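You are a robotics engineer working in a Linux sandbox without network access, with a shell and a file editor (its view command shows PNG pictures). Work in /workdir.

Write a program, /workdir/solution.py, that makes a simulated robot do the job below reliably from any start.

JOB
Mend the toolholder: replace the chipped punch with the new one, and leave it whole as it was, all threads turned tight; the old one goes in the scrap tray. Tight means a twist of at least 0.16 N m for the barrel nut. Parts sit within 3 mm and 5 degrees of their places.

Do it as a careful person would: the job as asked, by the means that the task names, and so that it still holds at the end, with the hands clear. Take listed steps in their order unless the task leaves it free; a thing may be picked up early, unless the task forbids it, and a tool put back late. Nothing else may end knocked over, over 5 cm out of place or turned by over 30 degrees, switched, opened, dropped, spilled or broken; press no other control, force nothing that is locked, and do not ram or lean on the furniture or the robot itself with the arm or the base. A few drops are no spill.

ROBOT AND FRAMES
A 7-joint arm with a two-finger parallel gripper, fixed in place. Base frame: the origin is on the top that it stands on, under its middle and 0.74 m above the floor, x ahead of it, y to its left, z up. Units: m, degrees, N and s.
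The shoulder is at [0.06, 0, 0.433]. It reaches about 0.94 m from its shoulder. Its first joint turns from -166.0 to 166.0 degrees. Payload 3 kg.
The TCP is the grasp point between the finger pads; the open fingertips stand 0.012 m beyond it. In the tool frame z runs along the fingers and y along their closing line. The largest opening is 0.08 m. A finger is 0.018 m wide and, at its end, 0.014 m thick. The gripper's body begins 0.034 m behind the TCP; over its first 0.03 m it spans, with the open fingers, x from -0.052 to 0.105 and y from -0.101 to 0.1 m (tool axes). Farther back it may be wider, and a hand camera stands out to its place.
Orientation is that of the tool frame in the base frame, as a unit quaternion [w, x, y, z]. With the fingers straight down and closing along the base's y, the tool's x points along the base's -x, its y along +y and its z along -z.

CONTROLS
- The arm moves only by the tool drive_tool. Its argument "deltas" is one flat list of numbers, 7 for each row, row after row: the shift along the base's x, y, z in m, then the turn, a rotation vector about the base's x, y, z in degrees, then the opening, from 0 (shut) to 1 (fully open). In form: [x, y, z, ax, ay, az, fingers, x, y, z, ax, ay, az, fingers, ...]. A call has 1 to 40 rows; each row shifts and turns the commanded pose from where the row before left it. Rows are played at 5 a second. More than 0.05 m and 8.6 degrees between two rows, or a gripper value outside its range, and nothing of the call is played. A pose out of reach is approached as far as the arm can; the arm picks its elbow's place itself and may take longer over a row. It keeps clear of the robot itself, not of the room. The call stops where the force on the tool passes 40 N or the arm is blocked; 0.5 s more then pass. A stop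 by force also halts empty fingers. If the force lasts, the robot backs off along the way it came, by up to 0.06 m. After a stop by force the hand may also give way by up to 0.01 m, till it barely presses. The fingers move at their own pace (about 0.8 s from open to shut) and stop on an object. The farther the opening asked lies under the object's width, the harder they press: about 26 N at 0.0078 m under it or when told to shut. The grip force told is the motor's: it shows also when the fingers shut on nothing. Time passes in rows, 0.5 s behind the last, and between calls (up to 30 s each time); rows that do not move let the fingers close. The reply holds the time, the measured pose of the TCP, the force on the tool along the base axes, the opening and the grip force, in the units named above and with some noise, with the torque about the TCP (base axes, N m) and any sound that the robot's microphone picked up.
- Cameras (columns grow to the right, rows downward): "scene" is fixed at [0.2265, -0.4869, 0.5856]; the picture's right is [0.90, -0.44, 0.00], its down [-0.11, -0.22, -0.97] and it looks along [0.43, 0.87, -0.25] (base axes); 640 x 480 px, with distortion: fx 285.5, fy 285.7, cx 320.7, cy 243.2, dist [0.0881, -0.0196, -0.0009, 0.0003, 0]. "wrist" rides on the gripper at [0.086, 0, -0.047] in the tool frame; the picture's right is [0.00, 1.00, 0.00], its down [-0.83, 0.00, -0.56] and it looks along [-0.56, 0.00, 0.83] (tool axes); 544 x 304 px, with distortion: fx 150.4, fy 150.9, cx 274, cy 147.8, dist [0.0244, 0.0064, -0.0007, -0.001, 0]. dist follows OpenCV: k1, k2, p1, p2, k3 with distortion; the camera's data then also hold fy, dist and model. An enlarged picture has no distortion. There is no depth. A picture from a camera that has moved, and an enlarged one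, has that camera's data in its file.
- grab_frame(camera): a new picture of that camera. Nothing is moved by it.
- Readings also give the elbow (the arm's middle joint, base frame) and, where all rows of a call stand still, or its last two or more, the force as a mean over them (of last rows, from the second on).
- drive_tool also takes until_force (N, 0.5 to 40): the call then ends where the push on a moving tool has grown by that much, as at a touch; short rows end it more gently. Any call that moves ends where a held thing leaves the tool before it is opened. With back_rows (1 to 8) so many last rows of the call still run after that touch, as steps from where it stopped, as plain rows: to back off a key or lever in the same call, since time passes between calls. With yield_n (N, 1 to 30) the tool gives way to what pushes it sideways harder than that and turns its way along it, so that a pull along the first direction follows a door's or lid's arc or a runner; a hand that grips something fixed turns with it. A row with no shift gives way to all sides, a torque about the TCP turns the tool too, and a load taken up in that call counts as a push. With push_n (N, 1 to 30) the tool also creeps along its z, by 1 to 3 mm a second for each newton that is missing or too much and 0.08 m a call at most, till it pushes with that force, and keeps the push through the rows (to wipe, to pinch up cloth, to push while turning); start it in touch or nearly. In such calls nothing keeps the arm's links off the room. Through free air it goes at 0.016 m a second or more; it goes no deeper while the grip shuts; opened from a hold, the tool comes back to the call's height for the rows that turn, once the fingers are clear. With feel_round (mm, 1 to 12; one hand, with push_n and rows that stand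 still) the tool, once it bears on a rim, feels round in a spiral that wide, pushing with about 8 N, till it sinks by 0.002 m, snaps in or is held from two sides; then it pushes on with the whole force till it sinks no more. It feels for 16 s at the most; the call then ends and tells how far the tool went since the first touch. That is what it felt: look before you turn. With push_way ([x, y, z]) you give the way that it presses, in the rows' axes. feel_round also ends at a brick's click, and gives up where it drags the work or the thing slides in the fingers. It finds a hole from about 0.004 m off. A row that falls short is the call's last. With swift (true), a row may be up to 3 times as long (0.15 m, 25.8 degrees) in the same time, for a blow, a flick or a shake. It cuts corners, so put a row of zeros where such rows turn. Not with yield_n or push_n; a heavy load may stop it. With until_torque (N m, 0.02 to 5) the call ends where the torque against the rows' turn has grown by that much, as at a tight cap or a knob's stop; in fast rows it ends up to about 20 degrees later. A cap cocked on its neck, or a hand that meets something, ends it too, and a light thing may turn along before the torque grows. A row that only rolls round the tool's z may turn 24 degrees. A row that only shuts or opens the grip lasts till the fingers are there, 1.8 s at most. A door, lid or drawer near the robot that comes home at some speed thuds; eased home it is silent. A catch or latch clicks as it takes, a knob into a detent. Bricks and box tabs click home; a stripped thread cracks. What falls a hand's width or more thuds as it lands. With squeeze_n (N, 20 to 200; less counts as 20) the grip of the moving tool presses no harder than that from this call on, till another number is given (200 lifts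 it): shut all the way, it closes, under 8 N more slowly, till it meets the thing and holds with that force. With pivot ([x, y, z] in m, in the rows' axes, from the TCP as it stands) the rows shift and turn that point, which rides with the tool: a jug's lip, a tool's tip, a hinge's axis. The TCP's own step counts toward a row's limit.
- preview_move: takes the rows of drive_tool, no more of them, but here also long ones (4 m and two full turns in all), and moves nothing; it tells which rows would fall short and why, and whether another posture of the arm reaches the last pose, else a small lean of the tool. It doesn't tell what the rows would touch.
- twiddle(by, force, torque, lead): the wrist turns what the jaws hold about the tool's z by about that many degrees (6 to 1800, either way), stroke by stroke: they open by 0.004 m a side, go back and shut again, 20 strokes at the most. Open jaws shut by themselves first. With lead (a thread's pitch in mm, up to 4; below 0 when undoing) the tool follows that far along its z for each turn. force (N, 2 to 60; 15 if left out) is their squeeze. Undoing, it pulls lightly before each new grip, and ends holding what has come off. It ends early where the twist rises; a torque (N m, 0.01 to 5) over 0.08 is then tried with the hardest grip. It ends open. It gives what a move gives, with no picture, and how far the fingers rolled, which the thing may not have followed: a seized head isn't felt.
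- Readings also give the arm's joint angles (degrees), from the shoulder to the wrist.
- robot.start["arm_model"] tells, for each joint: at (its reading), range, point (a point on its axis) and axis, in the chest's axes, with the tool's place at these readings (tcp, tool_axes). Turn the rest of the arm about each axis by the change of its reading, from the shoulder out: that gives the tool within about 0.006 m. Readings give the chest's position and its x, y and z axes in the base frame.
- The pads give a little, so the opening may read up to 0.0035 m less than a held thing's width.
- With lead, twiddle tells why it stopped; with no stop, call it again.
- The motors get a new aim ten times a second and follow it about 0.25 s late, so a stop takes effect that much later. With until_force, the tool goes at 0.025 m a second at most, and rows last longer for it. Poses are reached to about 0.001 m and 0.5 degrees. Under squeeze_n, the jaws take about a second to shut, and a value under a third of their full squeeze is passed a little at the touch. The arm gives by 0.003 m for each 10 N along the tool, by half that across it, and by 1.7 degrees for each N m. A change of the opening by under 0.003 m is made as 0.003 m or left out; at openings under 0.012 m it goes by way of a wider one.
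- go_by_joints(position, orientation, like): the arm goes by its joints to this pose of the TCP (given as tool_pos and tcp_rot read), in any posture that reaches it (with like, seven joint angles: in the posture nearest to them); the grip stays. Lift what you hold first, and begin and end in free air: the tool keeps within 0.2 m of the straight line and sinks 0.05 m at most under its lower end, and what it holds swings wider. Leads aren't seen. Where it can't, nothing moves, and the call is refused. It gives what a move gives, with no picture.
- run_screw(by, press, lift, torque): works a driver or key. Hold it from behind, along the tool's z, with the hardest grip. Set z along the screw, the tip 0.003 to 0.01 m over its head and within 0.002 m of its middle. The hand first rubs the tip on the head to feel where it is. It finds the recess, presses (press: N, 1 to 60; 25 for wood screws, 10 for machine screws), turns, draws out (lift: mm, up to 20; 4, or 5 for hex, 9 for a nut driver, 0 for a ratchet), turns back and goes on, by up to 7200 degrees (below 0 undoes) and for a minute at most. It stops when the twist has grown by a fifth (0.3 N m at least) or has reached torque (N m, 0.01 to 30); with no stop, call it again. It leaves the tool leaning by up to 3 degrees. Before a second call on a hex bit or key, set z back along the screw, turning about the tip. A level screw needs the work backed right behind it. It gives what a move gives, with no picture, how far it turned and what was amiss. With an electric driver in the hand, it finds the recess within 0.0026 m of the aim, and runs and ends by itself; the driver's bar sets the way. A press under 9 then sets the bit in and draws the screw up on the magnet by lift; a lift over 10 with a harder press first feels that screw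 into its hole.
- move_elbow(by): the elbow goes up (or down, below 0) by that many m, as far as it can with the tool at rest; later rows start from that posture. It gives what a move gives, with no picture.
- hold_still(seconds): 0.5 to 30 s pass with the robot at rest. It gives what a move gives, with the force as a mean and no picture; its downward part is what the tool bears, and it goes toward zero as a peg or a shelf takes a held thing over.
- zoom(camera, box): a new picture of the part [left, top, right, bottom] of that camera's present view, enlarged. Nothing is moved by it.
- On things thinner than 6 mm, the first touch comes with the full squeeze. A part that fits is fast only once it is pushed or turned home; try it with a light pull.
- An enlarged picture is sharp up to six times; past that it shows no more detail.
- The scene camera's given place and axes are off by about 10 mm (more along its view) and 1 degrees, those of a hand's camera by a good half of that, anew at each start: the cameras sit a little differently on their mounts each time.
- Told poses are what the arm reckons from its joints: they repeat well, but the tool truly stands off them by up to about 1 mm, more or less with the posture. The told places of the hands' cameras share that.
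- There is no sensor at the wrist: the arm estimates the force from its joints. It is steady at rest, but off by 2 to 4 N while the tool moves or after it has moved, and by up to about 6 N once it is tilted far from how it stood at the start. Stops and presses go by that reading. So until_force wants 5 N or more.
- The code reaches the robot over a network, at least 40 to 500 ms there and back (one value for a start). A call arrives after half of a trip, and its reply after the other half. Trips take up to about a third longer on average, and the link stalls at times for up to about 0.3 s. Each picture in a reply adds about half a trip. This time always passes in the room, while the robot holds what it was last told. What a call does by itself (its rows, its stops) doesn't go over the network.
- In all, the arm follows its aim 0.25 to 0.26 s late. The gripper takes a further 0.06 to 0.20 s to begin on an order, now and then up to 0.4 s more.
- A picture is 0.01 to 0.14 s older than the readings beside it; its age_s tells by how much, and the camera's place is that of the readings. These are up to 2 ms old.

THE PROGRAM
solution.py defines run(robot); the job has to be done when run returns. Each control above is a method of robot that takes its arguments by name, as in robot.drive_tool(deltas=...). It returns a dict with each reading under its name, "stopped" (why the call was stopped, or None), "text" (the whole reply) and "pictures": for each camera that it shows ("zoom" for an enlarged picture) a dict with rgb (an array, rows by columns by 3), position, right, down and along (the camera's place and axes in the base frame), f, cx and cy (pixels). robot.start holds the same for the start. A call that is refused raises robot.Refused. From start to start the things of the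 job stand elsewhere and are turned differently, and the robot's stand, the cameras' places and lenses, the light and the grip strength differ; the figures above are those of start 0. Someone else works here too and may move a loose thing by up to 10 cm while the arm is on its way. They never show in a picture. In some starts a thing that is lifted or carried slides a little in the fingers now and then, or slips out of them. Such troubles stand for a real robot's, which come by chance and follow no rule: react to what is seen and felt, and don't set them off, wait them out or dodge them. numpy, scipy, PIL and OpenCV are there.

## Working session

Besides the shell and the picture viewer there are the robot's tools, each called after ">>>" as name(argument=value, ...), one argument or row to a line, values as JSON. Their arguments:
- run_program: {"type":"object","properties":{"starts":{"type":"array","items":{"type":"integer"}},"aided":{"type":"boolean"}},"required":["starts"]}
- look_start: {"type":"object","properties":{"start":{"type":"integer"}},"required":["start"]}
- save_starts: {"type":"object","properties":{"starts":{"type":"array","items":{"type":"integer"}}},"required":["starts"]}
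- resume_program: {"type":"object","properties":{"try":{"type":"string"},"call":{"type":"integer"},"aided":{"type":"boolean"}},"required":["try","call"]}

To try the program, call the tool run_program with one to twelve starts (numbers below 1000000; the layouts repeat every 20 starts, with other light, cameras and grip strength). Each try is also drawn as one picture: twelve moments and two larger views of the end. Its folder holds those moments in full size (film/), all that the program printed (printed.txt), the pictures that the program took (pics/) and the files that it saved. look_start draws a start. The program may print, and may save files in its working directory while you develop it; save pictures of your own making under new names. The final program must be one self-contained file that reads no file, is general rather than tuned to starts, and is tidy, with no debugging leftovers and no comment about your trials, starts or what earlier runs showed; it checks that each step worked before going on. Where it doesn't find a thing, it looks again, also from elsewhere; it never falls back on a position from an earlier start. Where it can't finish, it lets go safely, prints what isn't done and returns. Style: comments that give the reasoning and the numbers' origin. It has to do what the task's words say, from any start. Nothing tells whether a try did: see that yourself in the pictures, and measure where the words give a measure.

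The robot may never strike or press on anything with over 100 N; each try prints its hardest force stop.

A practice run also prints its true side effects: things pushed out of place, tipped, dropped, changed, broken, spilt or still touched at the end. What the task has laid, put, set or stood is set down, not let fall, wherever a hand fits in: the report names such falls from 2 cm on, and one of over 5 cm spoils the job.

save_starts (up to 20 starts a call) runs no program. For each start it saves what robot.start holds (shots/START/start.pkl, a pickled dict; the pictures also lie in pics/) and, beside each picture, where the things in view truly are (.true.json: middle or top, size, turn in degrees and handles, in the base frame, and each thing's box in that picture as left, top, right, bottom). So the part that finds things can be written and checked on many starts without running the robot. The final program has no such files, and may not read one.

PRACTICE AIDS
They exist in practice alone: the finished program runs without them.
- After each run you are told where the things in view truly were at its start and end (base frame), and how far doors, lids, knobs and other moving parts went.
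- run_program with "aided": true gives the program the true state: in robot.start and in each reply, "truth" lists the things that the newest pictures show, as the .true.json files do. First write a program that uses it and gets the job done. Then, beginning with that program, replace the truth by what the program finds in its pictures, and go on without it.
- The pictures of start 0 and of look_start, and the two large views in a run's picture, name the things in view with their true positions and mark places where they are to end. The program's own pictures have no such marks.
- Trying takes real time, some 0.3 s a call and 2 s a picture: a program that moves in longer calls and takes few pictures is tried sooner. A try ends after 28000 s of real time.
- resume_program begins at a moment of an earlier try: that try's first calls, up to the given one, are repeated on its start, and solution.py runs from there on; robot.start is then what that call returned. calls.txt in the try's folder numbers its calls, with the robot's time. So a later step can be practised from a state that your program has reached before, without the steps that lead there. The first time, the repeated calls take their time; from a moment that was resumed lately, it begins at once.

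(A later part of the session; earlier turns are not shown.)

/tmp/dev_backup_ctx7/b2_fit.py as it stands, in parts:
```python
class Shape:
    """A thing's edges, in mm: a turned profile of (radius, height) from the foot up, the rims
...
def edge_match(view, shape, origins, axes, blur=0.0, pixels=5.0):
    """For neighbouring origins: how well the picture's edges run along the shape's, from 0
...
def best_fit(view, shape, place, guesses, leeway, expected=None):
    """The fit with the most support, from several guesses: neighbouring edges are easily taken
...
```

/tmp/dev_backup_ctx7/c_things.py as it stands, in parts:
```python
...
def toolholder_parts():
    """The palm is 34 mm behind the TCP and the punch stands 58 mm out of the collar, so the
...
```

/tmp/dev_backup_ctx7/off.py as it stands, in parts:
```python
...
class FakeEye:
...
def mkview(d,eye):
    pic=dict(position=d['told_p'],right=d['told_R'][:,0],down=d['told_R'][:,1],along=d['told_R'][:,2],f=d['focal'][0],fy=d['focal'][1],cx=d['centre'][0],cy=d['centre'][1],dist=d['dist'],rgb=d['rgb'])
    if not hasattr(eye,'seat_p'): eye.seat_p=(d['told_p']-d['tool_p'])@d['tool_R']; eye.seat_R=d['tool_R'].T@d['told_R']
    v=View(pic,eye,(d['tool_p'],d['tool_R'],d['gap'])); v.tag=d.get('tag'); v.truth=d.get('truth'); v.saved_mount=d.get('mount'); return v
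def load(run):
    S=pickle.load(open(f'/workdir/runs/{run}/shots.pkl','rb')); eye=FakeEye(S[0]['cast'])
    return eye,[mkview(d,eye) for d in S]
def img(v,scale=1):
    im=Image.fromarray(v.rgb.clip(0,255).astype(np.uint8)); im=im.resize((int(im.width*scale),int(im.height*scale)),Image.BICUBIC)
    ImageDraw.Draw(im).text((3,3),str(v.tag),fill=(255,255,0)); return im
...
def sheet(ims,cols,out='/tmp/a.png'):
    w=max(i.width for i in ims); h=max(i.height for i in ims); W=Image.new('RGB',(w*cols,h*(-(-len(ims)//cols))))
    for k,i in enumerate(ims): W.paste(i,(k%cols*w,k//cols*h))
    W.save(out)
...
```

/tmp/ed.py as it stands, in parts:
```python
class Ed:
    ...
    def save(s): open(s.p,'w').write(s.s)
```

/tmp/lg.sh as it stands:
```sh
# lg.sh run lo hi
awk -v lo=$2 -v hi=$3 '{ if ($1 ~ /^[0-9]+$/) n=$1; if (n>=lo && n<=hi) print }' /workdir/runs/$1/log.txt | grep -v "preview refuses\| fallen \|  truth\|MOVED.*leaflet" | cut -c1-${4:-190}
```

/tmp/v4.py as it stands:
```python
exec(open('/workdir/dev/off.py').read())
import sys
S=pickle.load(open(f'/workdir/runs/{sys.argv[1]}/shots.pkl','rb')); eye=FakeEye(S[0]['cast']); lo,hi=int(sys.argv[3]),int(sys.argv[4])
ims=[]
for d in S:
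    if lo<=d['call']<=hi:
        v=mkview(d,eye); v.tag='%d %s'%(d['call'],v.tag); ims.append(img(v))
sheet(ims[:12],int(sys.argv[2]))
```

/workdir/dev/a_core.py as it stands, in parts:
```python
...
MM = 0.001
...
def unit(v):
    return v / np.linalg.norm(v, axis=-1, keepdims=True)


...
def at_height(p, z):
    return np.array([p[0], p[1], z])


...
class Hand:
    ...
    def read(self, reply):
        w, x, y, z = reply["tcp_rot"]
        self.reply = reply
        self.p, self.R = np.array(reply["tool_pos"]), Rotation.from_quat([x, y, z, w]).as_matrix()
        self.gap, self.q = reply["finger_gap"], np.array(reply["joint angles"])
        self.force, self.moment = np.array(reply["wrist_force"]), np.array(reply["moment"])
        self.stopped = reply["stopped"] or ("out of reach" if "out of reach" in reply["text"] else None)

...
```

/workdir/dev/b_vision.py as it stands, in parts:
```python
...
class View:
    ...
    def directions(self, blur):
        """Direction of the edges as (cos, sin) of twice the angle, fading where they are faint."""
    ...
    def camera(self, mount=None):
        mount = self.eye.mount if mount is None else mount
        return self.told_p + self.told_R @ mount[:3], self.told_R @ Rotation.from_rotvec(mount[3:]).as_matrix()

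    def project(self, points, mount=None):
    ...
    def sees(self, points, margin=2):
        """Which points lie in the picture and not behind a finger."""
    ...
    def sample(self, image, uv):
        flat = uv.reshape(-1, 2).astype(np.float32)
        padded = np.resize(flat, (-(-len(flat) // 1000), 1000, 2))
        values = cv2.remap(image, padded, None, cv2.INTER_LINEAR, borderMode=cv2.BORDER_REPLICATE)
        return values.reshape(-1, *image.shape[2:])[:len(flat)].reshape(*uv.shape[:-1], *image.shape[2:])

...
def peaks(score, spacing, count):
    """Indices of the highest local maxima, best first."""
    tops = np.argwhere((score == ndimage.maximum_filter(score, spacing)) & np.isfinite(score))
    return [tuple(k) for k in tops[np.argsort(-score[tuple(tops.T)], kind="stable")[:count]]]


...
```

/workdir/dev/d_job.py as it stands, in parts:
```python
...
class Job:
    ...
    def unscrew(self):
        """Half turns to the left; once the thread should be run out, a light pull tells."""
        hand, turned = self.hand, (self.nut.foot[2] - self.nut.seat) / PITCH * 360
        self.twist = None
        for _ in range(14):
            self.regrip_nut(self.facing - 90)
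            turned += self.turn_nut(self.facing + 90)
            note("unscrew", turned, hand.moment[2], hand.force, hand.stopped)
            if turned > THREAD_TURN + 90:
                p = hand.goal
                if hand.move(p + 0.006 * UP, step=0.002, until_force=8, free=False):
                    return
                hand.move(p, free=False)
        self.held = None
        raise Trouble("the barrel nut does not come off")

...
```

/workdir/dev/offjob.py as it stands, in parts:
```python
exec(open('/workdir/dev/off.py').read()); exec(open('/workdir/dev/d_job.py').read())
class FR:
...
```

View /tmp/a.png

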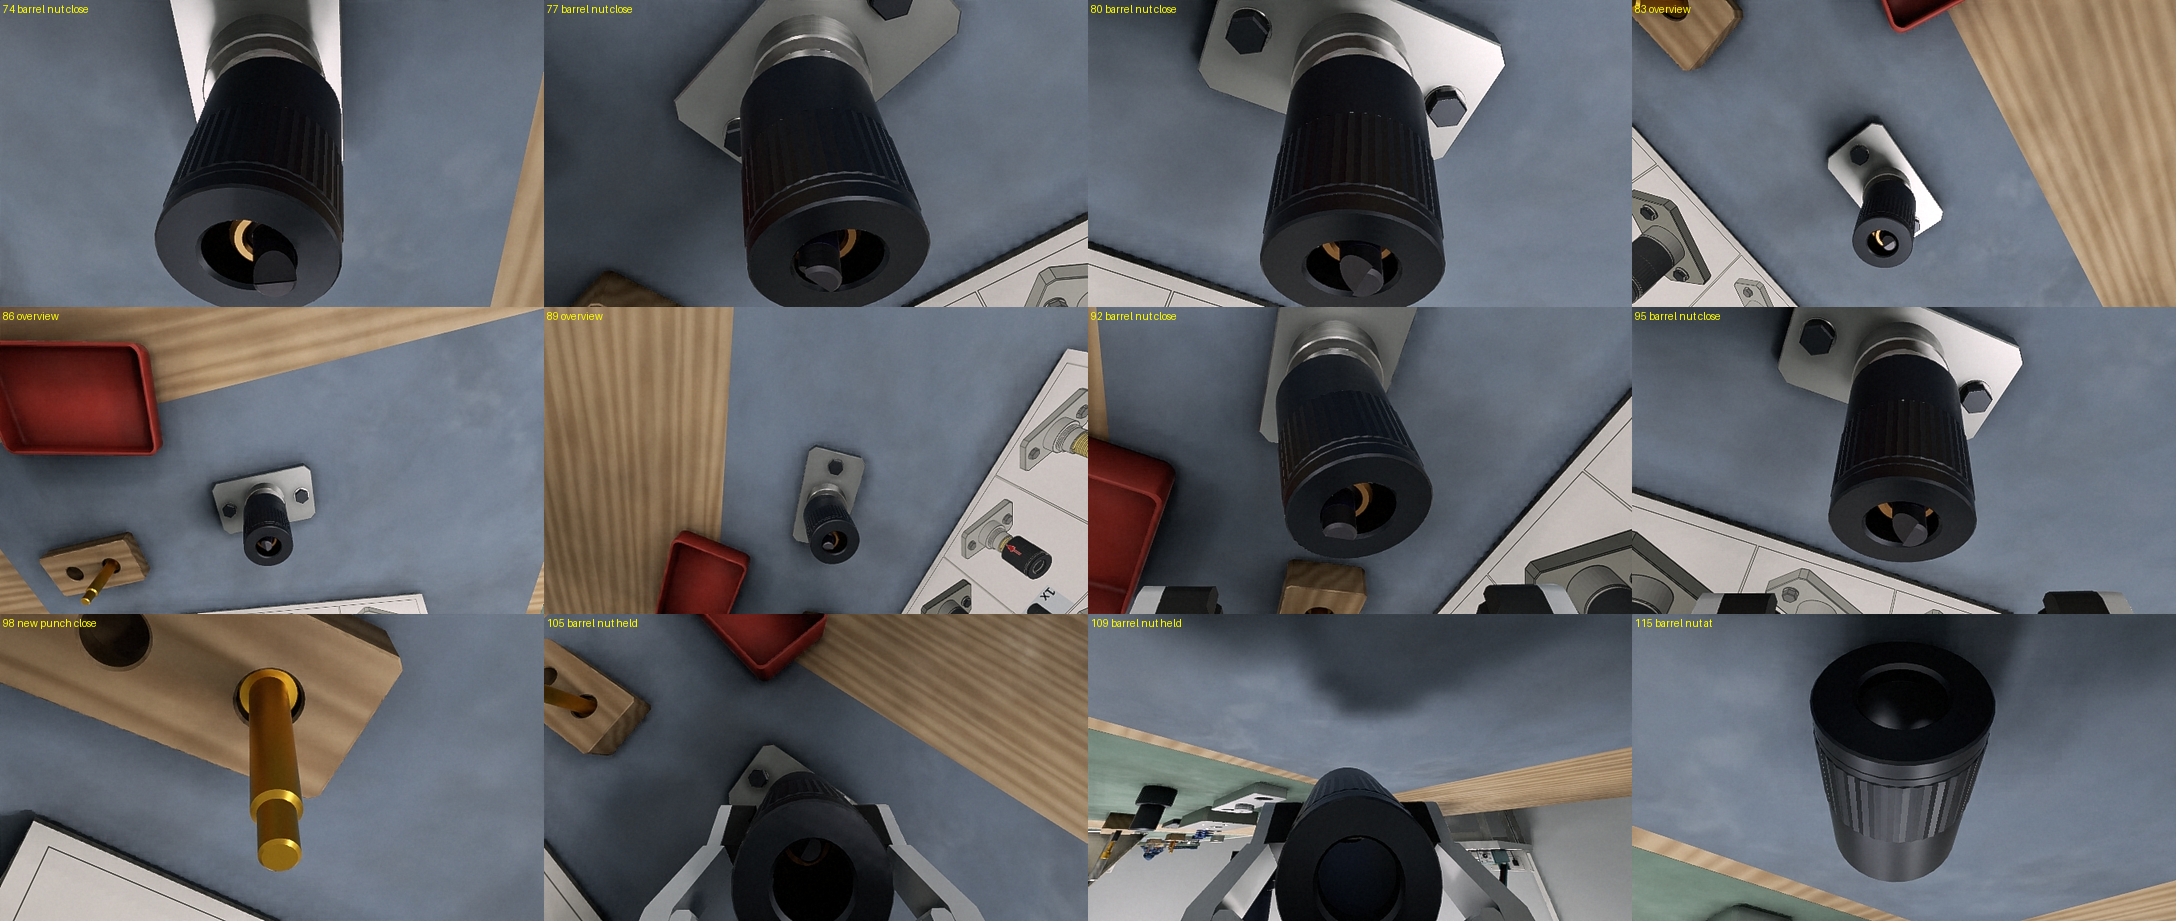

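```bash
cd /workdir; cat > /tmp/t4.py <<'E'
exec(open('/workdir/dev/off.py').read())
ims=[]
P=toolholder_parts(); nut=P[0]
for run,calls in (('037_start302',(137,321,372)),('037_start306',(145,)),('037_start305',(range(60,90)))):
    S=pickle.load(open(f'/workdir/runs/{run}/shots.pkl','rb')); eye=FakeEye(S[0]['cast']); eye.doubt=.002
    for d in S:
        if d['call'] in calls and d['tag']=='barrel nut at':
            eye.mount=d['mount']; v=mkview(d,eye); t=d['truth']['barrel nut']; foot=at_height(t['centre'],0)
            cyl=Shape([(21,0),(21,57)])
            foot=best_fit(v,cyl,upright,[foot+np.r_[a,b,0]*MM for a in(-1,0,1) for b in (-1,0,1)],[MM,MM,MM/2])
            sup=lambda r,z: edge_match(v,Shape([(21,0),(21,57)],[(r,z)]),foot,np.eye(3),0.5,2)[0]
            def ring(r,z):
                a=np.linspace(0,2*np.pi,120); pts=foot+np.column_stack([r*np.cos(a),r*np.sin(a),0*a+z])*MM
                tan=np.column_stack([-np.sin(a),np.cos(a),0*a]); n=unit(v.project(pts+1e-4*tan)-v.project(pts))[:,::-1]*[1,-1]
                k=v.sees(pts)&((z>55)|((pts-foot)[:,:2]@unit((v.camera()[0]-foot)[:2])>r*MM*.4))
                dbl=np.column_stack([n[:,0]**2-n[:,1]**2,2*n[:,0]*n[:,1]]); return (v.sample(v.directions(0.5),v.project(pts))*dbl).sum(1)[k].mean()
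            print(run,d['call'],t['tilt'],foot)
            rs=np.arange(9,21.1,.25)
            for z in (56,57): s=np.array([ring(r,z) for r in rs]); print('  z',z,[(rs[k[0]],round(s[k],2)) for k in peaks(s,3,4)])
            zs=np.arange(0,55,.25); s=np.array([ring(21,z) for z in zs]); print('  side',[(zs[k[0]],round(s[k],2)) for k in peaks(s,3,7)])
            v.rgb=255*(v.rgb/255)**.6; ims.append(img(v,1.2))
sheet(ims[:6],3)
E
python3 /tmp/t4.py
```

```text
037_start302 137 180 [-0.0284  0.5077 -0.0005]
  z 56 [(np.float64(21.0), np.float64(0.9)), (np.float64(20.5), np.float64(0.89)), (np.float64(18.25), np.float64(0.87)), (np.float64(17.25), np.float64(0.58))]
  z 57 [(np.float64(21.0), np.float64(0.92)), (np.float64(20.25), np.float64(0.89)), (np.float64(18.25), np.float64(0.88)), (np.float64(17.0), np.float64(0.6))]
  side [(np.float64(51.0), np.float64(0.94)), (np.float64(29.25), np.float64(0.92)), (np.float64(54.75), np.float64(0.88))]
037_start302 321 180 [-0.0287  0.507  -0.0004]
  z 56 [(np.float64(17.25), np.float64(0.88)), (np.float64(20.25), np.float64(0.65)), (np.float64(10.0), np.float64(0.02)), (np.float64(9.5), np.float64(0.02))]
  z 57 [(np.float64(21.0), np.float64(0.88)), (np.float64(17.0), np.float64(0.78)), (np.float64(18.25), np.float64(0.76)), (np.float64(11.0), np.float64(0.03))]
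  side [(np.float64(0.75), np.float64(0.87)), (np.float64(31.75), np.float64(0.56)), (np.float64(4.25), np.float64(0.53)), (np.float64(6.25), np.float64(0.5)), (np.float64(30.25), np.float64(0.45)), (np.float64(53.0), np.float64(0.18)), (np.float64(40.5), np.float64(0.17))]
037_start302 372 180 [-0.0272  0.5073 -0.0005]
  z 56 [(np.float64(17.25), np.float64(0.9)), (np.float64(20.0), np.float64(0.64)), (np.float64(9.0), np.float64(0.01)), (np.float64(13.5), np.float64(0.01))]
  z 57 [(np.float64(21.0), np.float64(0.88)), (np.float64(17.0), np.float64(0.79)), (np.float64(18.25), np.float64(0.78)), (np.float64(14.25), np.float64(0.02))]
  side [(np.float64(0.5), np.float64(0.91)), (np.float64(31.5), np.float64(0.58)), (np.float64(30.25), np.float64(0.51)), (np.float64(4.0), np.float64(0.49)), (np.float64(6.0), np.float64(0.46)), (np.float64(43.75), np.float64(0.18)), (np.float64(46.5), np.float64(0.18))]
037_start306 145 180 [ 0.013   0.5505 -0.0002]
  z 56 [(np.float64(18.25), np.float64(0.97)), (np.float64(20.5), np.float64(0.88)), (np.float64(12.25), np.float64(0.49)), (np.float64(15.0), np.float64(0.04))]
  z 57 [(np.float64(18.0), np.float64(0.97)), (np.float64(20.5), np.float64(0.87)), (np.float64(21.0), np.float64(0.82)), (np.float64(12.0), np.float64(0.46))]
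  side [(np.float64(32.5), np.float64(0.97)), (np.float64(53.5), np.float64(0.86)), (np.float64(43.25), np.float64(0.06)), (np.float64(7.75), np.float64(0.05)), (np.float64(11.5), np.float64(0.03)), (np.float64(1.5), np.float64(0.02)), (np.float64(0.0), np.float64(0.02))]
037_start305 81 0 [ 0.0448  0.5672 -0.0006]
  z 56 [(np.float64(10.5), np.float64(0.78)), (np.float64(20.5), np.float64(0.42)), (np.float64(12.75), np.float64(0.28)), (np.float64(15.75), np.float64(0.01))]
  z 57 [(np.float64(21.0), np.float64(0.89)), (np.float64(11.5), np.float64(0.72)), (np.float64(10.5), np.float64(0.68)), (np.float64(15.0), np.float64(0.01))]
  side [(np.float64(0.75), np.float64(0.8)), (np.float64(50.5), np.float64(0.48)), (np.float64(49.5), np.float64(0.46)), (np.float64(52.25), np.float64(0.44)), (np.float64(53.0), np.float64(0.43)), (np.float64(21.75), np.float64(0.23)), (np.float64(15.5), np.float64(0.19))]
```

View /tmp/a.png

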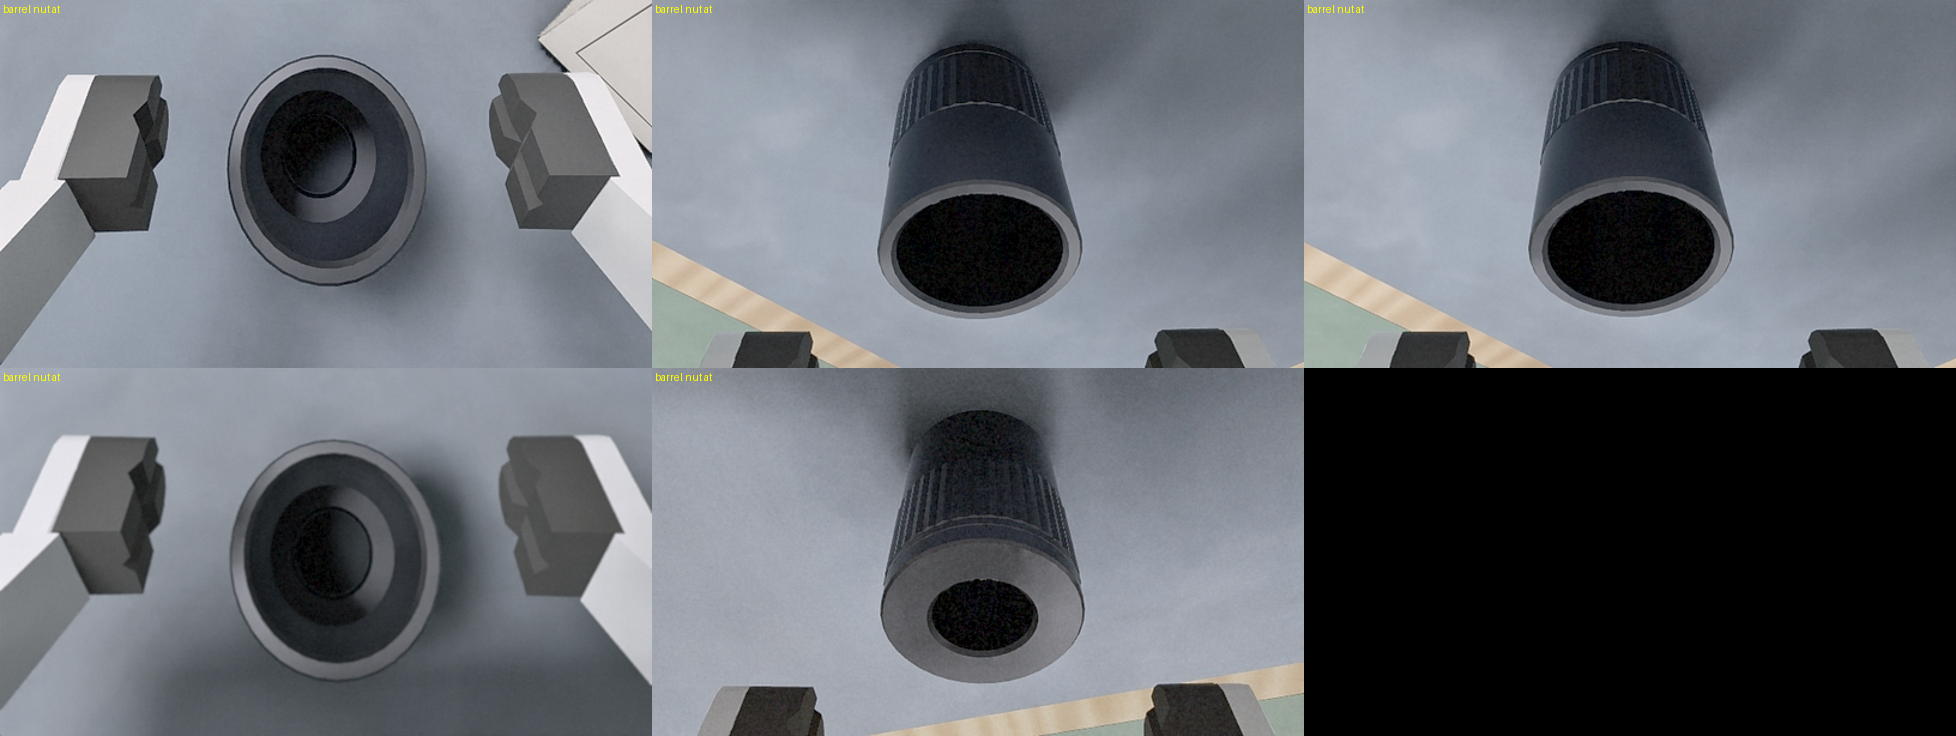

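```bash
cd /workdir; sh /tmp/lg.sh 037_start304 70 92 190; echo ...; sh /tmp/lg.sh 037_start304 222 310 190; tail -12 runs/037_start304/log.txt | cut -c1-150
```

```text
 71 149.4 held barrel nut foot [-0.9395 -0.0006 50.4508] lean 0.2785 change [-0.9395 -0.0006  0.552   0.2785] like 0.81 gap 0.0416
 71 149.4 plan barrel nut (0.021455491108412553, 210.0, 0.2785403403142296)
 75 158.6 held barrel nut foot [-1.1795 -0.0245 50.4355] lean 0.4511 change [-0.24   -0.0239 -0.0153  0.1726] like 0.82 gap 0.0416
 77 162.9 touch barrel nut [ 0.3105  0.1266 15.4568] out of reach [-0.6  0.3 -2.1]
 77 162.9 TROUBLE something is in the way on the mat
 77 162.9 parking barrel nut [-0.0551  0.4856  0.    ] (0.014899969641322895, 220.0, 0)
 77 162.9 plan barrel nut (0.02010856438092355, 220.0, 0.45114218539383455)
 77 162.9 UNWIND [  95.7   30.9  -13.6  162.5  -26.4  -14.3 -100.4]
 79 173.5 by joints [ 74.   -7.5  10.6 128.8   2.   58.7 -46.6] None
 83 181.0 held barrel nut foot [-1.3635 -0.0241 50.5649] lean 0.4948 change [-0.184   0.0004  0.1294  0.0436] like 0.80 gap 0.0416
 86 187.8 touch barrel nut [-0.0252  0.3193  0.2252] stopped in row 6: the force on the tool changed by [-0.4  0.1 -2.2]
 89 190.8 sight barrel nut [-0.0543  0.4865  0.0002] moved [0.7966 0.8902 0.1827] like 0.76
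 92 196.3 fitted stripper nose [-0.6987  0.0432 -0.4648] like 0.75
...
224 444.7 fitted stripper spring [-0.1564 -0.3851  0.1071] like 0.68
224 444.7 plan grip stripper nose (0.0190503702731727, 160.0, 0, 0.036000000000000004, 0.0185) 1
228 456.1 sight stripper nose [0.1422 0.6035 0.0001] moved [-3.6097  7.5452  0.0702] like 0.00
228 456.1 TROUBLE the stripper nose is not where it was
232 460.2 sight stripper nose [0.1502 0.594  0.    ] moved [ 4.4257 -1.9325  0.0094] like 0.00
241 473.4 searching stripper nose [0.1458, 0.596, 0.0]
247 483.2 examined stripper nose [0.2024 0.5963 0.0014] [-0.2415 -0.2382  0.9407] 0.458
253 492.3 examined stripper nose [0.202  0.5951 0.0187] [-0.4313 -0.0643 -0.8999] 0.2881
259 501.5 examined stripper nose [0.1914 0.5937 0.0018] [ 0.3721 -0.1028  0.9225] 0.3761
262 507.7 fitted stripper spring [-0.2219 -0.421  -0.0288] like 0.64
265 514.4 sight barrel nut [-0.0538  0.4863 -0.    ] moved [ 0.5339 -0.1897 -0.042 ] like 0.77
265 514.4 plan grip stripper nose (0.00528006090905179, 244.60787223037443, 0, 0.036000000000000004, 0.0185) 2
269 522.8 sight stripper nose [0.2048 0.6005 0.0048] moved [2.452  4.1919 0.0556] like 0.39
272 528.8 gripped stripper nose 0.0192 43 [0.1202 0.1819 0.3476] None
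274 530.7 held stripper nose foot [ 5.5684  0.3656 17.8428] lean -18.7 change [-0.1543  0.3951 -0.0267  0.0174] like 0.14 gap 0.0192
274 530.7 TROUBLE the stripper nose has to be gripped anew
274 530.7 parking stripper nose [0.2449 0.7056 0.    ] (0.024153921277696257, 160.0, 0)
274 530.7 plan stripper nose (0.014291001571652473, 100.0, -18.720877607918045)
278 542.4 held stripper nose foot [ 5.396  -0.3471 18.1339] lean -18.76 change [-0.3267 -0.3176  0.2644 -0.0427] like 0.08 gap 0.0192
281 549.3 touch stripper nose [0.1746 0.3123 5.1392] stopped in row 6: the force on the tool changed by [ 1.3  0.6 -0.2]
281 549.3 TROUBLE something is in the way on the mat
281 549.3 parking stripper nose [0.0949 0.3356 0.    ] (0.022821944704897408, 140.0, 0)
281 549.3 plan stripper nose (0.02350219407136761, 250.0, -18.720877607918045)
285 560.2 held stripper nose foot [ 5.2104  0.3948 17.9072] lean -18.64 change [-0.5123  0.4243  0.0378  0.083 ] like 0.19 gap 0.0192
287 565.3 touch stripper nose [ 0.0646 -0.5897  4.9392] stopped in row 10: the force on the tool changed b [-0.4 -0.7  1.3]
287 565.3 TROUBLE something is in the way on the mat
287 565.3 parking stripper nose [0.0249 0.3656 0.    ] (0.02143336154152767, 240.0, 0)
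287 565.3 plan stripper nose (0.024900241577325746, 260.0, -18.720877607918045)
291 573.2 held stripper nose foot [ 5.2906  0.4032 17.8258] lean -18.63 change [-0.4321  0.4327 -0.0436  0.0938] like 0.22 gap 0.0192
293 578.3 touch stripper nose [0.4164 0.4911 4.6392] stopped in row 10: the force on the tool changed b [-0.5  0.8  0.4]
293 578.3 TROUBLE something is in the way on the mat
293 578.3 parking stripper nose [0.1749 0.6756 0.    ] (0.014763740243799782, 140.0, 0)
293 578.3 plan stripper nose (0.02334609020392037, 150.0, -18.720877607918045)
297 589.3 held stripper nose foot [ 5.1109  0.3324 18.0843] lean -18.74 change [-0.6118  0.3619  0.2149 -0.017 ] like 0.17 gap 0.0192
300 596.0 touch stripper nose [ 0.6419 -0.0201  5.1392] stopped in row 5: the force on the tool changed by [0.6 0.6 0.4]
300 596.0 TROUBLE something is in the way on the mat
300 596.0 parking stripper nose [-0.0451  0.3856  0.    ] (0.01613699698009962, 240.0, 0)
300 596.0 plan stripper nose (0.013664786396204692, 240.0, -18.720877607918045)
304 608.2 held stripper nose foot [ 5.0755  0.4181 16.6165] lean -18.83 change [-0.6472  0.4477 -1.2529 -0.1117] like 0.15 gap 0.0192
306 613.2 touch stripper nose [ 0.517  -0.2618  4.5392] stopped in row 10: the force on the tool changed b [-0.4 -0.5  1.7]
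306 613.2 TROUBLE something is in the way on the mat
306 613.2 parking stripper nose [0.0349 0.2956 0.    ] (0.022946459940393068, 240.0, 0)
306 613.2 plan stripper nose (0.023884096112431308, 250.0, -18.720877607918045)
310 623.3 held stripper nose foot [ 5.2223  0.4673 17.8776] lean -18.6 change [-0.5004  0.4968  0.0082  0.1166] like 0.22 gap 0.0192
357 802.5 TROUBLE no room on the mat for the stripper nose
357 802.5 TROUBLE no room on the mat for the stripper nose
357 802.5 TROUBLE no room on the mat for the stripper nose
Traceback (most recent call last):
  File "solution.py", line 1685, in run
    job.mend()
    ~~~~~~~~^^
  File "solution.py", line 1667, in mend
    raise GivenUp("too many mishaps")
<run_path>.GivenUp: too many mishaps

357 802.5 GIVEN UP too many mishaps
```

```bash
cd /workdir; grep -n "truth stripper nose\|fallen" runs/037_start304/log.txt | awk '{$1=$1};1' | cut -c1-140 | sed -n 1,22p; python3 /tmp/v4.py 037_start304 4 228 274; python3 -c "
from PIL import Image; i=Image.open('/tmp/a.png'); i.resize((i.width*3//4,i.height*3//4)).save('/tmp/a.png')"
```

```text
37: truth stripper nose [0.184, 0.516, 0.087] tilt 0 yaw 45.0
43: truth stripper nose [0.184, 0.516, 0.135] tilt 0 yaw 45.0
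46: truth stripper nose [0.145, 0.595, 0.042] tilt 0 yaw -15.0
49: truth stripper nose [0.145, 0.596, 0.011] tilt 0 yaw -15.0
120: truth stripper nose [0.197, 0.593, 0.011] tilt 0 yaw -15.0
123: truth stripper nose [0.197, 0.593, 0.011] tilt 0 yaw -15.0
126:241 473.4 fallen stripper nose [0.2018 0.5958 0.0041] [-0.2038 -0.2574 0.9446] 0.4146
127:241 473.4 fallen stripper nose [ 0.199 0.5931 -0.0035] [-0.0027 -0.0177 0.9998] 0.4049
128:241 473.4 fallen stripper nose [0.202 0.594 0.0203] [-0.4123 -0.0394 -0.9102] 0.3412
129:241 473.4 fallen stripper nose [0.1918 0.5927 0.0032] [ 0.4013 -0.0189 0.9157] 0.3342
130:241 473.4 fallen stripper nose [0.1969 0.5869 0.0182] [ 0.5887 0.3879 -0.7092] 0.2955
131:241 473.4 fallen stripper nose [0.1975 0.594 0.0214] [ 0.1795 -0.3165 -0.9315] 0.2795
132:241 473.4 fallen stripper nose [0.194 0.5866 0.0207] [ 0.1804 0.3441 -0.9214] 0.2522
133:241 473.4 fallen stripper nose [0.1847 0.5145 0.0764] [0.0018 0.0427 0.9991] 0.2452
134:241 473.4 fallen stripper nose [0.2114 0.5954 0.0066] [-0.6645 -0.2143 0.7159] 0.2338
135:241 473.4 fallen stripper nose [0.1964 0.595 0.0181] [ 0.5731 -0.3988 -0.7159] 0.2191
136:241 473.4 fallen stripper nose [0.2022 0.5862 0.0044] [-0.2343 0.2922 0.9272] 0.2146
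137:241 473.4 fallen stripper nose [0.2019 0.5914 0.0172] [-0.7259 0.1867 -0.662 ] 0.2112
138:241 473.4 fallen stripper nose [0.2015 0.5976 0.0173] [-0.1216 -0.6845 -0.7188] 0.2087
139: truth stripper nose [0.197, 0.593, 0.011] tilt 0 yaw -15.0
140: truth stripper nose [0.197, 0.593, 0.011] tilt 0 yaw -15.0
142: truth stripper nose [0.197, 0.593, 0.011] tilt 0 yaw -15.0
```

View /tmp/a.png

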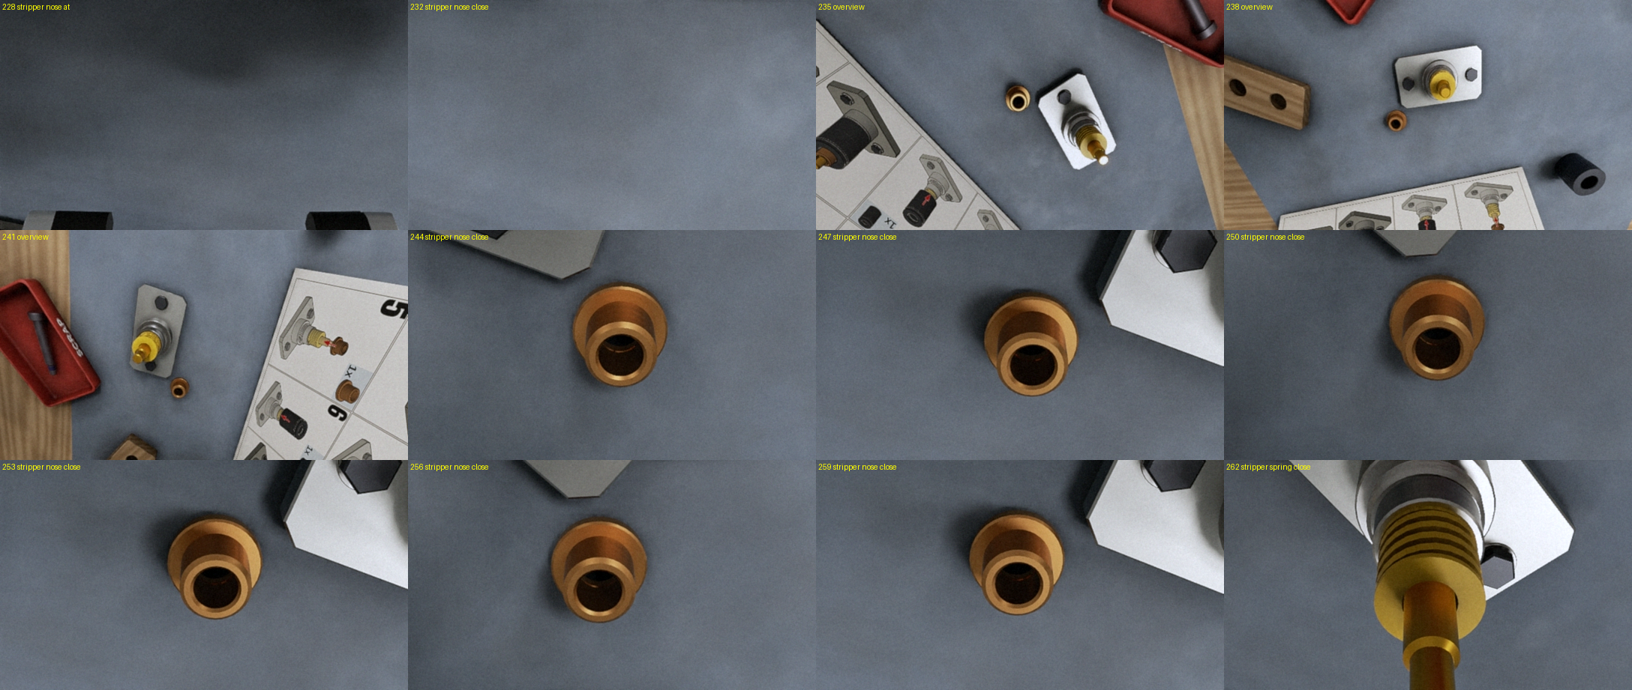

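```bash
cd /workdir; sh /tmp/lg.sh 037_start301 150 260 175 | grep -v " plan \|held" | head -30; grep "truth new" runs/037_start301/log.txt | awk '{$1=$1};1' | uniq | head -12; echo; sh /tmp/lg.sh 037_start311 216 400 150 | head -44;  grep "truth stripper nose" runs/037_start311/log.txt | awk '{$1=$1};1' | uniq | head -8
```

```text
150 256.7 tray [  0.3845   0.6587 108.2282]
150 256.7 grey in tray 772
153 261.4 sight new punch [0.3051 0.8026 0.0096] moved [-0.328   0.1784 -0.3697] like 0.64
156 266.8 gripped new punch 0.0114 42.2 [0.322 0.129 0.1  ] None
164 280.4 touch new punch [-0.0718 -0.0773  6.5678] stopped in row 6: the force on the tool changed by [ 1.1  0.7 -0.2]
165 281.4 touch new punch [0.     0.1    6.5678] stopped in row 1: the force on the tool changed by [ 1.1  0.6 -0.1]
166 282.5 touch new punch [0.1    0.     6.5678] stopped in row 1: the force on the tool changed by [ 1.3  0.6 -0.1]
173 290.9 touch new punch [-0.7177  0.0418  6.5127] stopped in row 6: the force on the tool changed by [ 2.  -0.6  0.1]
174 291.9 touch new punch [0.1    0.     6.5127] stopped in row 1: the force on the tool changed by [ 2.3 -0.6  0.5]
175 293.0 touch new punch [0.1    0.1    6.5127] stopped in row 1: the force on the tool changed by [ 2.2 -0.5  0.6]
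182 301.4 touch new punch [0.3424 0.4299 6.5308] stopped in row 6: the force on the tool changed by [ 2.1 -0.6 -0.3]
183 302.4 touch new punch [0.1    0.     6.5308] stopped in row 1: the force on the tool changed by [ 2.1 -0.3 -0.4]
184 303.4 touch new punch [0.1    0.1    6.5308] stopped in row 1: the force on the tool changed by [ 1.9 -0.2 -0.4]
191 311.9 touch new punch [0.3558 0.0942 6.4794] stopped in row 6: the force on the tool changed by [ 2.5 -0.6 -1.4]
192 312.9 touch new punch [ 0.2    -0.1     6.4794] stopped in row 1: the force on the tool changed by [ 2.9 -0.7 -1.3]
193 314.0 touch new punch [0.     0.1    6.4794] stopped in row 1: the force on the tool changed by [ 2.8 -0.8 -1.3]
200 322.5 touch new punch [ 0.5143 -0.1315  6.6952] stopped in row 6: the force on the tool changed by [ 2.1 -0.4 -0.3]
201 323.6 touch new punch [0.1    0.1    6.6952] stopped in row 1: the force on the tool changed by [ 1.5 -0.8 -1. ]
202 324.6 touch new punch [-0.1     0.      6.6952] stopped in row 1: the force on the tool changed by [ 1.1 -0.8 -1. ]
209 333.1 touch new punch [1.0942 0.7765 6.8365] stopped in row 6: the force on the tool changed by [ 2.   0.1 -0.6]
210 334.1 touch new punch [-0.6    -0.8     6.6365] stopped in row 1: the force on the tool changed by [ 2.7 -0.8 -0.1]
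211 335.1 touch new punch [0.     0.     6.6365] stopped in row 1: the force on the tool changed by [ 2.4 -0.9 -0.3]
212 336.1 TROUBLE the new punch does not go on
212 336.1 parking new punch [0.2804 0.5824 0.    ] (0.02490255459989374, 200.0, 0)
219 350.8 touch new punch [ 0.21    0.0213 -1.5627] stopped in row 9: the force on the tool changed by [ 0.8  0.1 -0.5]
222 353.6 sight new punch [ 0.2827  0.5827 -0.0003] moved [ 2.3133  0.2921 -0.2511] like 0.76
225 359.8 sight barrel nut [ 0.001   0.6022 -0.0004] moved [-0.127  -0.6006 -0.4337] like 0.77
228 363.8 sight stripper nose [ 0.1408  0.6516 -0.0003] moved [ 0.0344 -0.5994 -0.3273] like 0.62
231 366.3 sight stripper spring [ 0.2302  0.5328 -0.0001] moved [-0.0169  0.1522 -0.0662] like 0.26
240 376.7 searching stripper spring [0.2302, 0.5326, 0.0]
truth new punch [0.303, 0.801, 0.05] tilt 0 yaw 35.0
truth new punch [0.304, 0.801, 0.081] tilt 1 yaw 35.0
truth new punch [0.222, 0.624, 0.09] tilt 0 yaw 175.0
truth new punch [0.222, 0.624, 0.091] tilt 0 yaw 175.0
truth new punch [0.223, 0.624, 0.09] tilt 0 yaw 175.0
truth new punch [0.22, 0.623, 0.09] tilt 0 yaw 175.0
truth new punch [0.221, 0.625, 0.09] tilt 0 yaw 175.0
truth new punch [0.221, 0.622, 0.09] tilt 0 yaw 175.0
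truth new punch [0.281, 0.583, 0.073] tilt 0 yaw 165.0
truth new punch [0.283, 0.584, 0.04] tilt 0 yaw 165.0
truth new punch [0.282, 0.584, 0.07] tilt 0 yaw 165.0
truth new punch [0.221, 0.621, 0.09] tilt 0 yaw 164.0

216 394.3 sight stripper nose [ 0.0396  0.4592 -0.    ] moved [ 5.7307  2.9582 -0.0187] like 0.00
216 394.3 TROUBLE the stripper nose is not where it was
220 402.5 sight stripper nose [0.0313 0.4642 0.    ] moved [-2.5  8.   0. ] like 0.00
223 407.8 UNWIND [ -14.3    4.4  102.6  141.3   -6.2   40.  -110. ]
225 415.0 by joints [ 74.8  -7.5  10.  128.8   1.4  58.5 -46.2] None
231 421.9 searching stripper nose [0.0338, 0.4562, 0.0]
240 436.9 searching stripper nose [-0.1462, 0.4562, 0.0]
249 451.8 searching stripper nose [0.0338, 0.2762, 0.0]
255 464.6 examined stripper nose [0.0539 0.4029 0.0009] [-0.0455 -0.0259  0.9986] 0.3693
261 476.9 examined stripper nose [0.0563 0.4079 0.0037] [-0.289  -0.4217  0.8594] 0.3238
267 489.3 examined stripper nose [0.0526 0.4124 0.0088] [ 0.0999 -0.9791  0.1773] 0.1798
276 503.0 searching stripper nose [0.2138, 0.4562, 0.0]
276 503.0 UNWIND [  1.8 -17.1  73.  145.9  24.8  41.7   3.6]
278 509.3 by joints [ 65.   -7.4   7.8 128.8   1.4  58.4 -46.2] None
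287 521.4 searching stripper nose [0.0338, 0.6362, 0.0]
296 536.9 searching stripper nose [-0.1462, 0.2762, 0.0]
305 548.4 searching stripper nose [0.2138, 0.2762, 0.0]
311 560.0 examined stripper nose [0.0753 0.4096 0.0269] [ 0.4171 -0.12    0.9009] 0.003225
317 572.2 examined stripper nose [0.0782 0.3961 0.0302] [0.1235 0.7787 0.6152] -0.003316
323 584.5 examined stripper nose [0.0791 0.4079 0.0294] [ 0.0543 -0.0712  0.996 ] -0.01595
332 598.4 searching stripper nose [0.2138, 0.6362, 0.0]
338 609.2 examined stripper nose [0.1918 0.5136 0.0781] [-0.3672  0.1181  0.9226] 0.08109
341 615.7 UNWIND [   2.    23.6   96.2  142.3  -34.4   45.9 -145.7]
343 622.5 by joints [ 74.3  -7.6  10.5 128.9   1.5  58.3 -45.9] None
349 630.4 searching stripper nose [0.0338, 0.0962, 0.0]
358 645.8 searching stripper nose [0.3938, 0.4562, 0.0]
367 660.6 searching stripper nose [0.2138, 0.0962, 0.0]
367 660.6 examined stripper nose [0.1298 0.1237 0.0232] [-0.5139  0.5582  0.6514] 0
367 660.6 examined stripper nose [0.1134 0.1239 0.0106] [-0.453   0.5229  0.7221] 0
367 660.6 examined stripper nose [0.1027 0.1332 0.0226] [ 0.5687 -0.3883 -0.7251] 0
376 676.5 searching stripper nose [0.3938, 0.2762, 0.0]
385 692.5 searching stripper nose [0.2138, 0.8162, 0.0]
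394 707.3 searching stripper nose [0.3938, 0.6362, 0.0]
truth stripper nose [0.184, 0.516, 0.135] tilt 0 yaw 45.0
truth stripper nose [0.035, 0.455, 0.043] tilt 0 yaw -45.0
truth stripper nose [0.035, 0.456, 0.011] tilt 0 yaw -45.0
truth stripper nose [0.051, 0.4, 0.011] tilt 0 yaw -46.0
truth stripper nose [0.051, 0.4, 0.04] tilt 0 yaw -45.0
truth stripper nose [0.184, 0.517, 0.132] tilt 0 yaw 75.0
truth stripper nose [0.184, 0.517, 0.088] tilt 0 yaw 75.0
```

```bash
cd /workdir; sh /tmp/lg.sh 037_start301 150 212 175 | grep "held\|plan " | head -12; grep " holder " runs/037_start301/log.txt; cat /tmp/ex.py; ls cases | wc -l; cat > /tmp/v5.py <<'E'
exec(open('/workdir/dev/off.py').read())
import sys
ims=[]
for a in sys.argv[3:]:
    run,calls=a.split(':'); S=pickle.load(open(f'/workdir/runs/{run}/shots.pkl','rb')); eye=FakeEye(S[0]['cast'])
    for d in S:
        if d['call'] in eval('[%s]'%calls): v=mkview(d,eye); v.tag='%d %s'%(d['call'],v.tag); ims.append(img(v,float(sys.argv[2])))
sheet(ims,int(sys.argv[1]))
E
python3 /tmp/v5.py 3 1 037_start301:158,161,231 "037_start311:*range(221,256)"
```

```text
150 256.7 plan grip new punch (0.018915813965907538, 70.00000000000001, -28, 0.028, 0.056) 1
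158 268.4 held new punch foot [25.4207 -0.231  50.3275] lean -27.95 change [-1.1202 -0.49    0.904   0.0508] like 0.67 gap 0.0114
158 268.4 plan new punch (0.023600000000000003, 210.0, -27.949188247862725)
162 277.2 held new punch foot [25.7087 -0.1364 50.2425] lean -27.92 change [ 0.288   0.0946 -0.085   0.033 ] like 0.70 gap 0.0114
167 283.5 plan new punch (0.024999454479945463, 210.0, -27.916228899323944)
171 287.7 held new punch foot [25.8431 -0.1625 50.1202] lean -27.9 change [ 0.1344 -0.0261 -0.1223  0.0172] like 0.69 gap 0.0114
176 293.9 plan new punch (0.024999260283391528, 210.0, -27.898981361326324)
180 298.1 held new punch foot [25.9885 -0.1587 50.0227] lean -27.89 change [ 0.1454  0.0038 -0.0975  0.0087] like 0.66 gap 0.0114
185 304.4 plan new punch (0.024996978671047995, 210.0, -27.890233733163434)
189 308.6 held new punch foot [26.0725 -0.1577 49.9232] lean -27.88 change [ 0.084   0.001  -0.0995  0.0098] like 0.68 gap 0.0114
194 315.0 plan new punch (0.024998856256191252, 210.0, -27.880452022685486)
198 319.2 held new punch foot [26.207  -0.1428 49.8341] lean -27.87 change [ 0.1345  0.0149 -0.0891  0.014 ] like 0.67 gap 0.0114
 35  48.7 holder [ 0.2204  0.6224 44.6381] [ 0.007   0.0025 -0.0119 -0.0007  0.0088  0.0057] [0.7994 0.7914 0.7991 0.8213]
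# extract search cases (first two tiles after each mishap) into small pickles
import pickle,glob,re,os,numpy as np
os.makedirs('/workdir/cases',exist_ok=True); import sys
for run in sorted(glob.glob('/workdir/runs/'+sys.argv[1])):
    try: S=pickle.load(open(run+'/shots.pkl','rb'))
    except Exception: continue
    L=open(run+'/log.txt').read().split('\n'); marks={}
    fresh=False; n=0
    for i,l in enumerate(L):
        for key in('holder','tray','block'):
            m=re.match(r' *\d+ +[\d.]+ %s \[([^\]]*)\]'%key,l)
            if m: marks[key]=np.array(m.group(1).split(),float)
        if 'TROUBLE' in l: fresh=True
        m=re.match(r' *(\d+) +[\d.]+ searching (\w+ \w+) (\[.*\])',l)
        if m and fresh:
            fresh=False; c=int(m.group(1)); name=m.group(2); mid=np.array(eval(m.group(3)))
            ov=[d for d in S if d['tag']=='overview' and d['call']<=c][-3:]
            cl=[]
            for d in S:
                if d['call']>c:
                    if d['tag']!=name+' close' or len(cl)==2: break
                    cl.append(d)
            T=(cl or ov)[-1]['truth']
            key=(name,tuple(np.round(T[name]['centre'],2)))
            if key==marks.get('last'): continue
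            marks['last']=key; n+=1
            pickle.dump(dict(ov=ov,cl=cl,name=name,mid=mid,truth=T,**marks),open('/workdir/cases/%s_%d.pkl'%(os.path.basename(run),c),'wb'))
27
```

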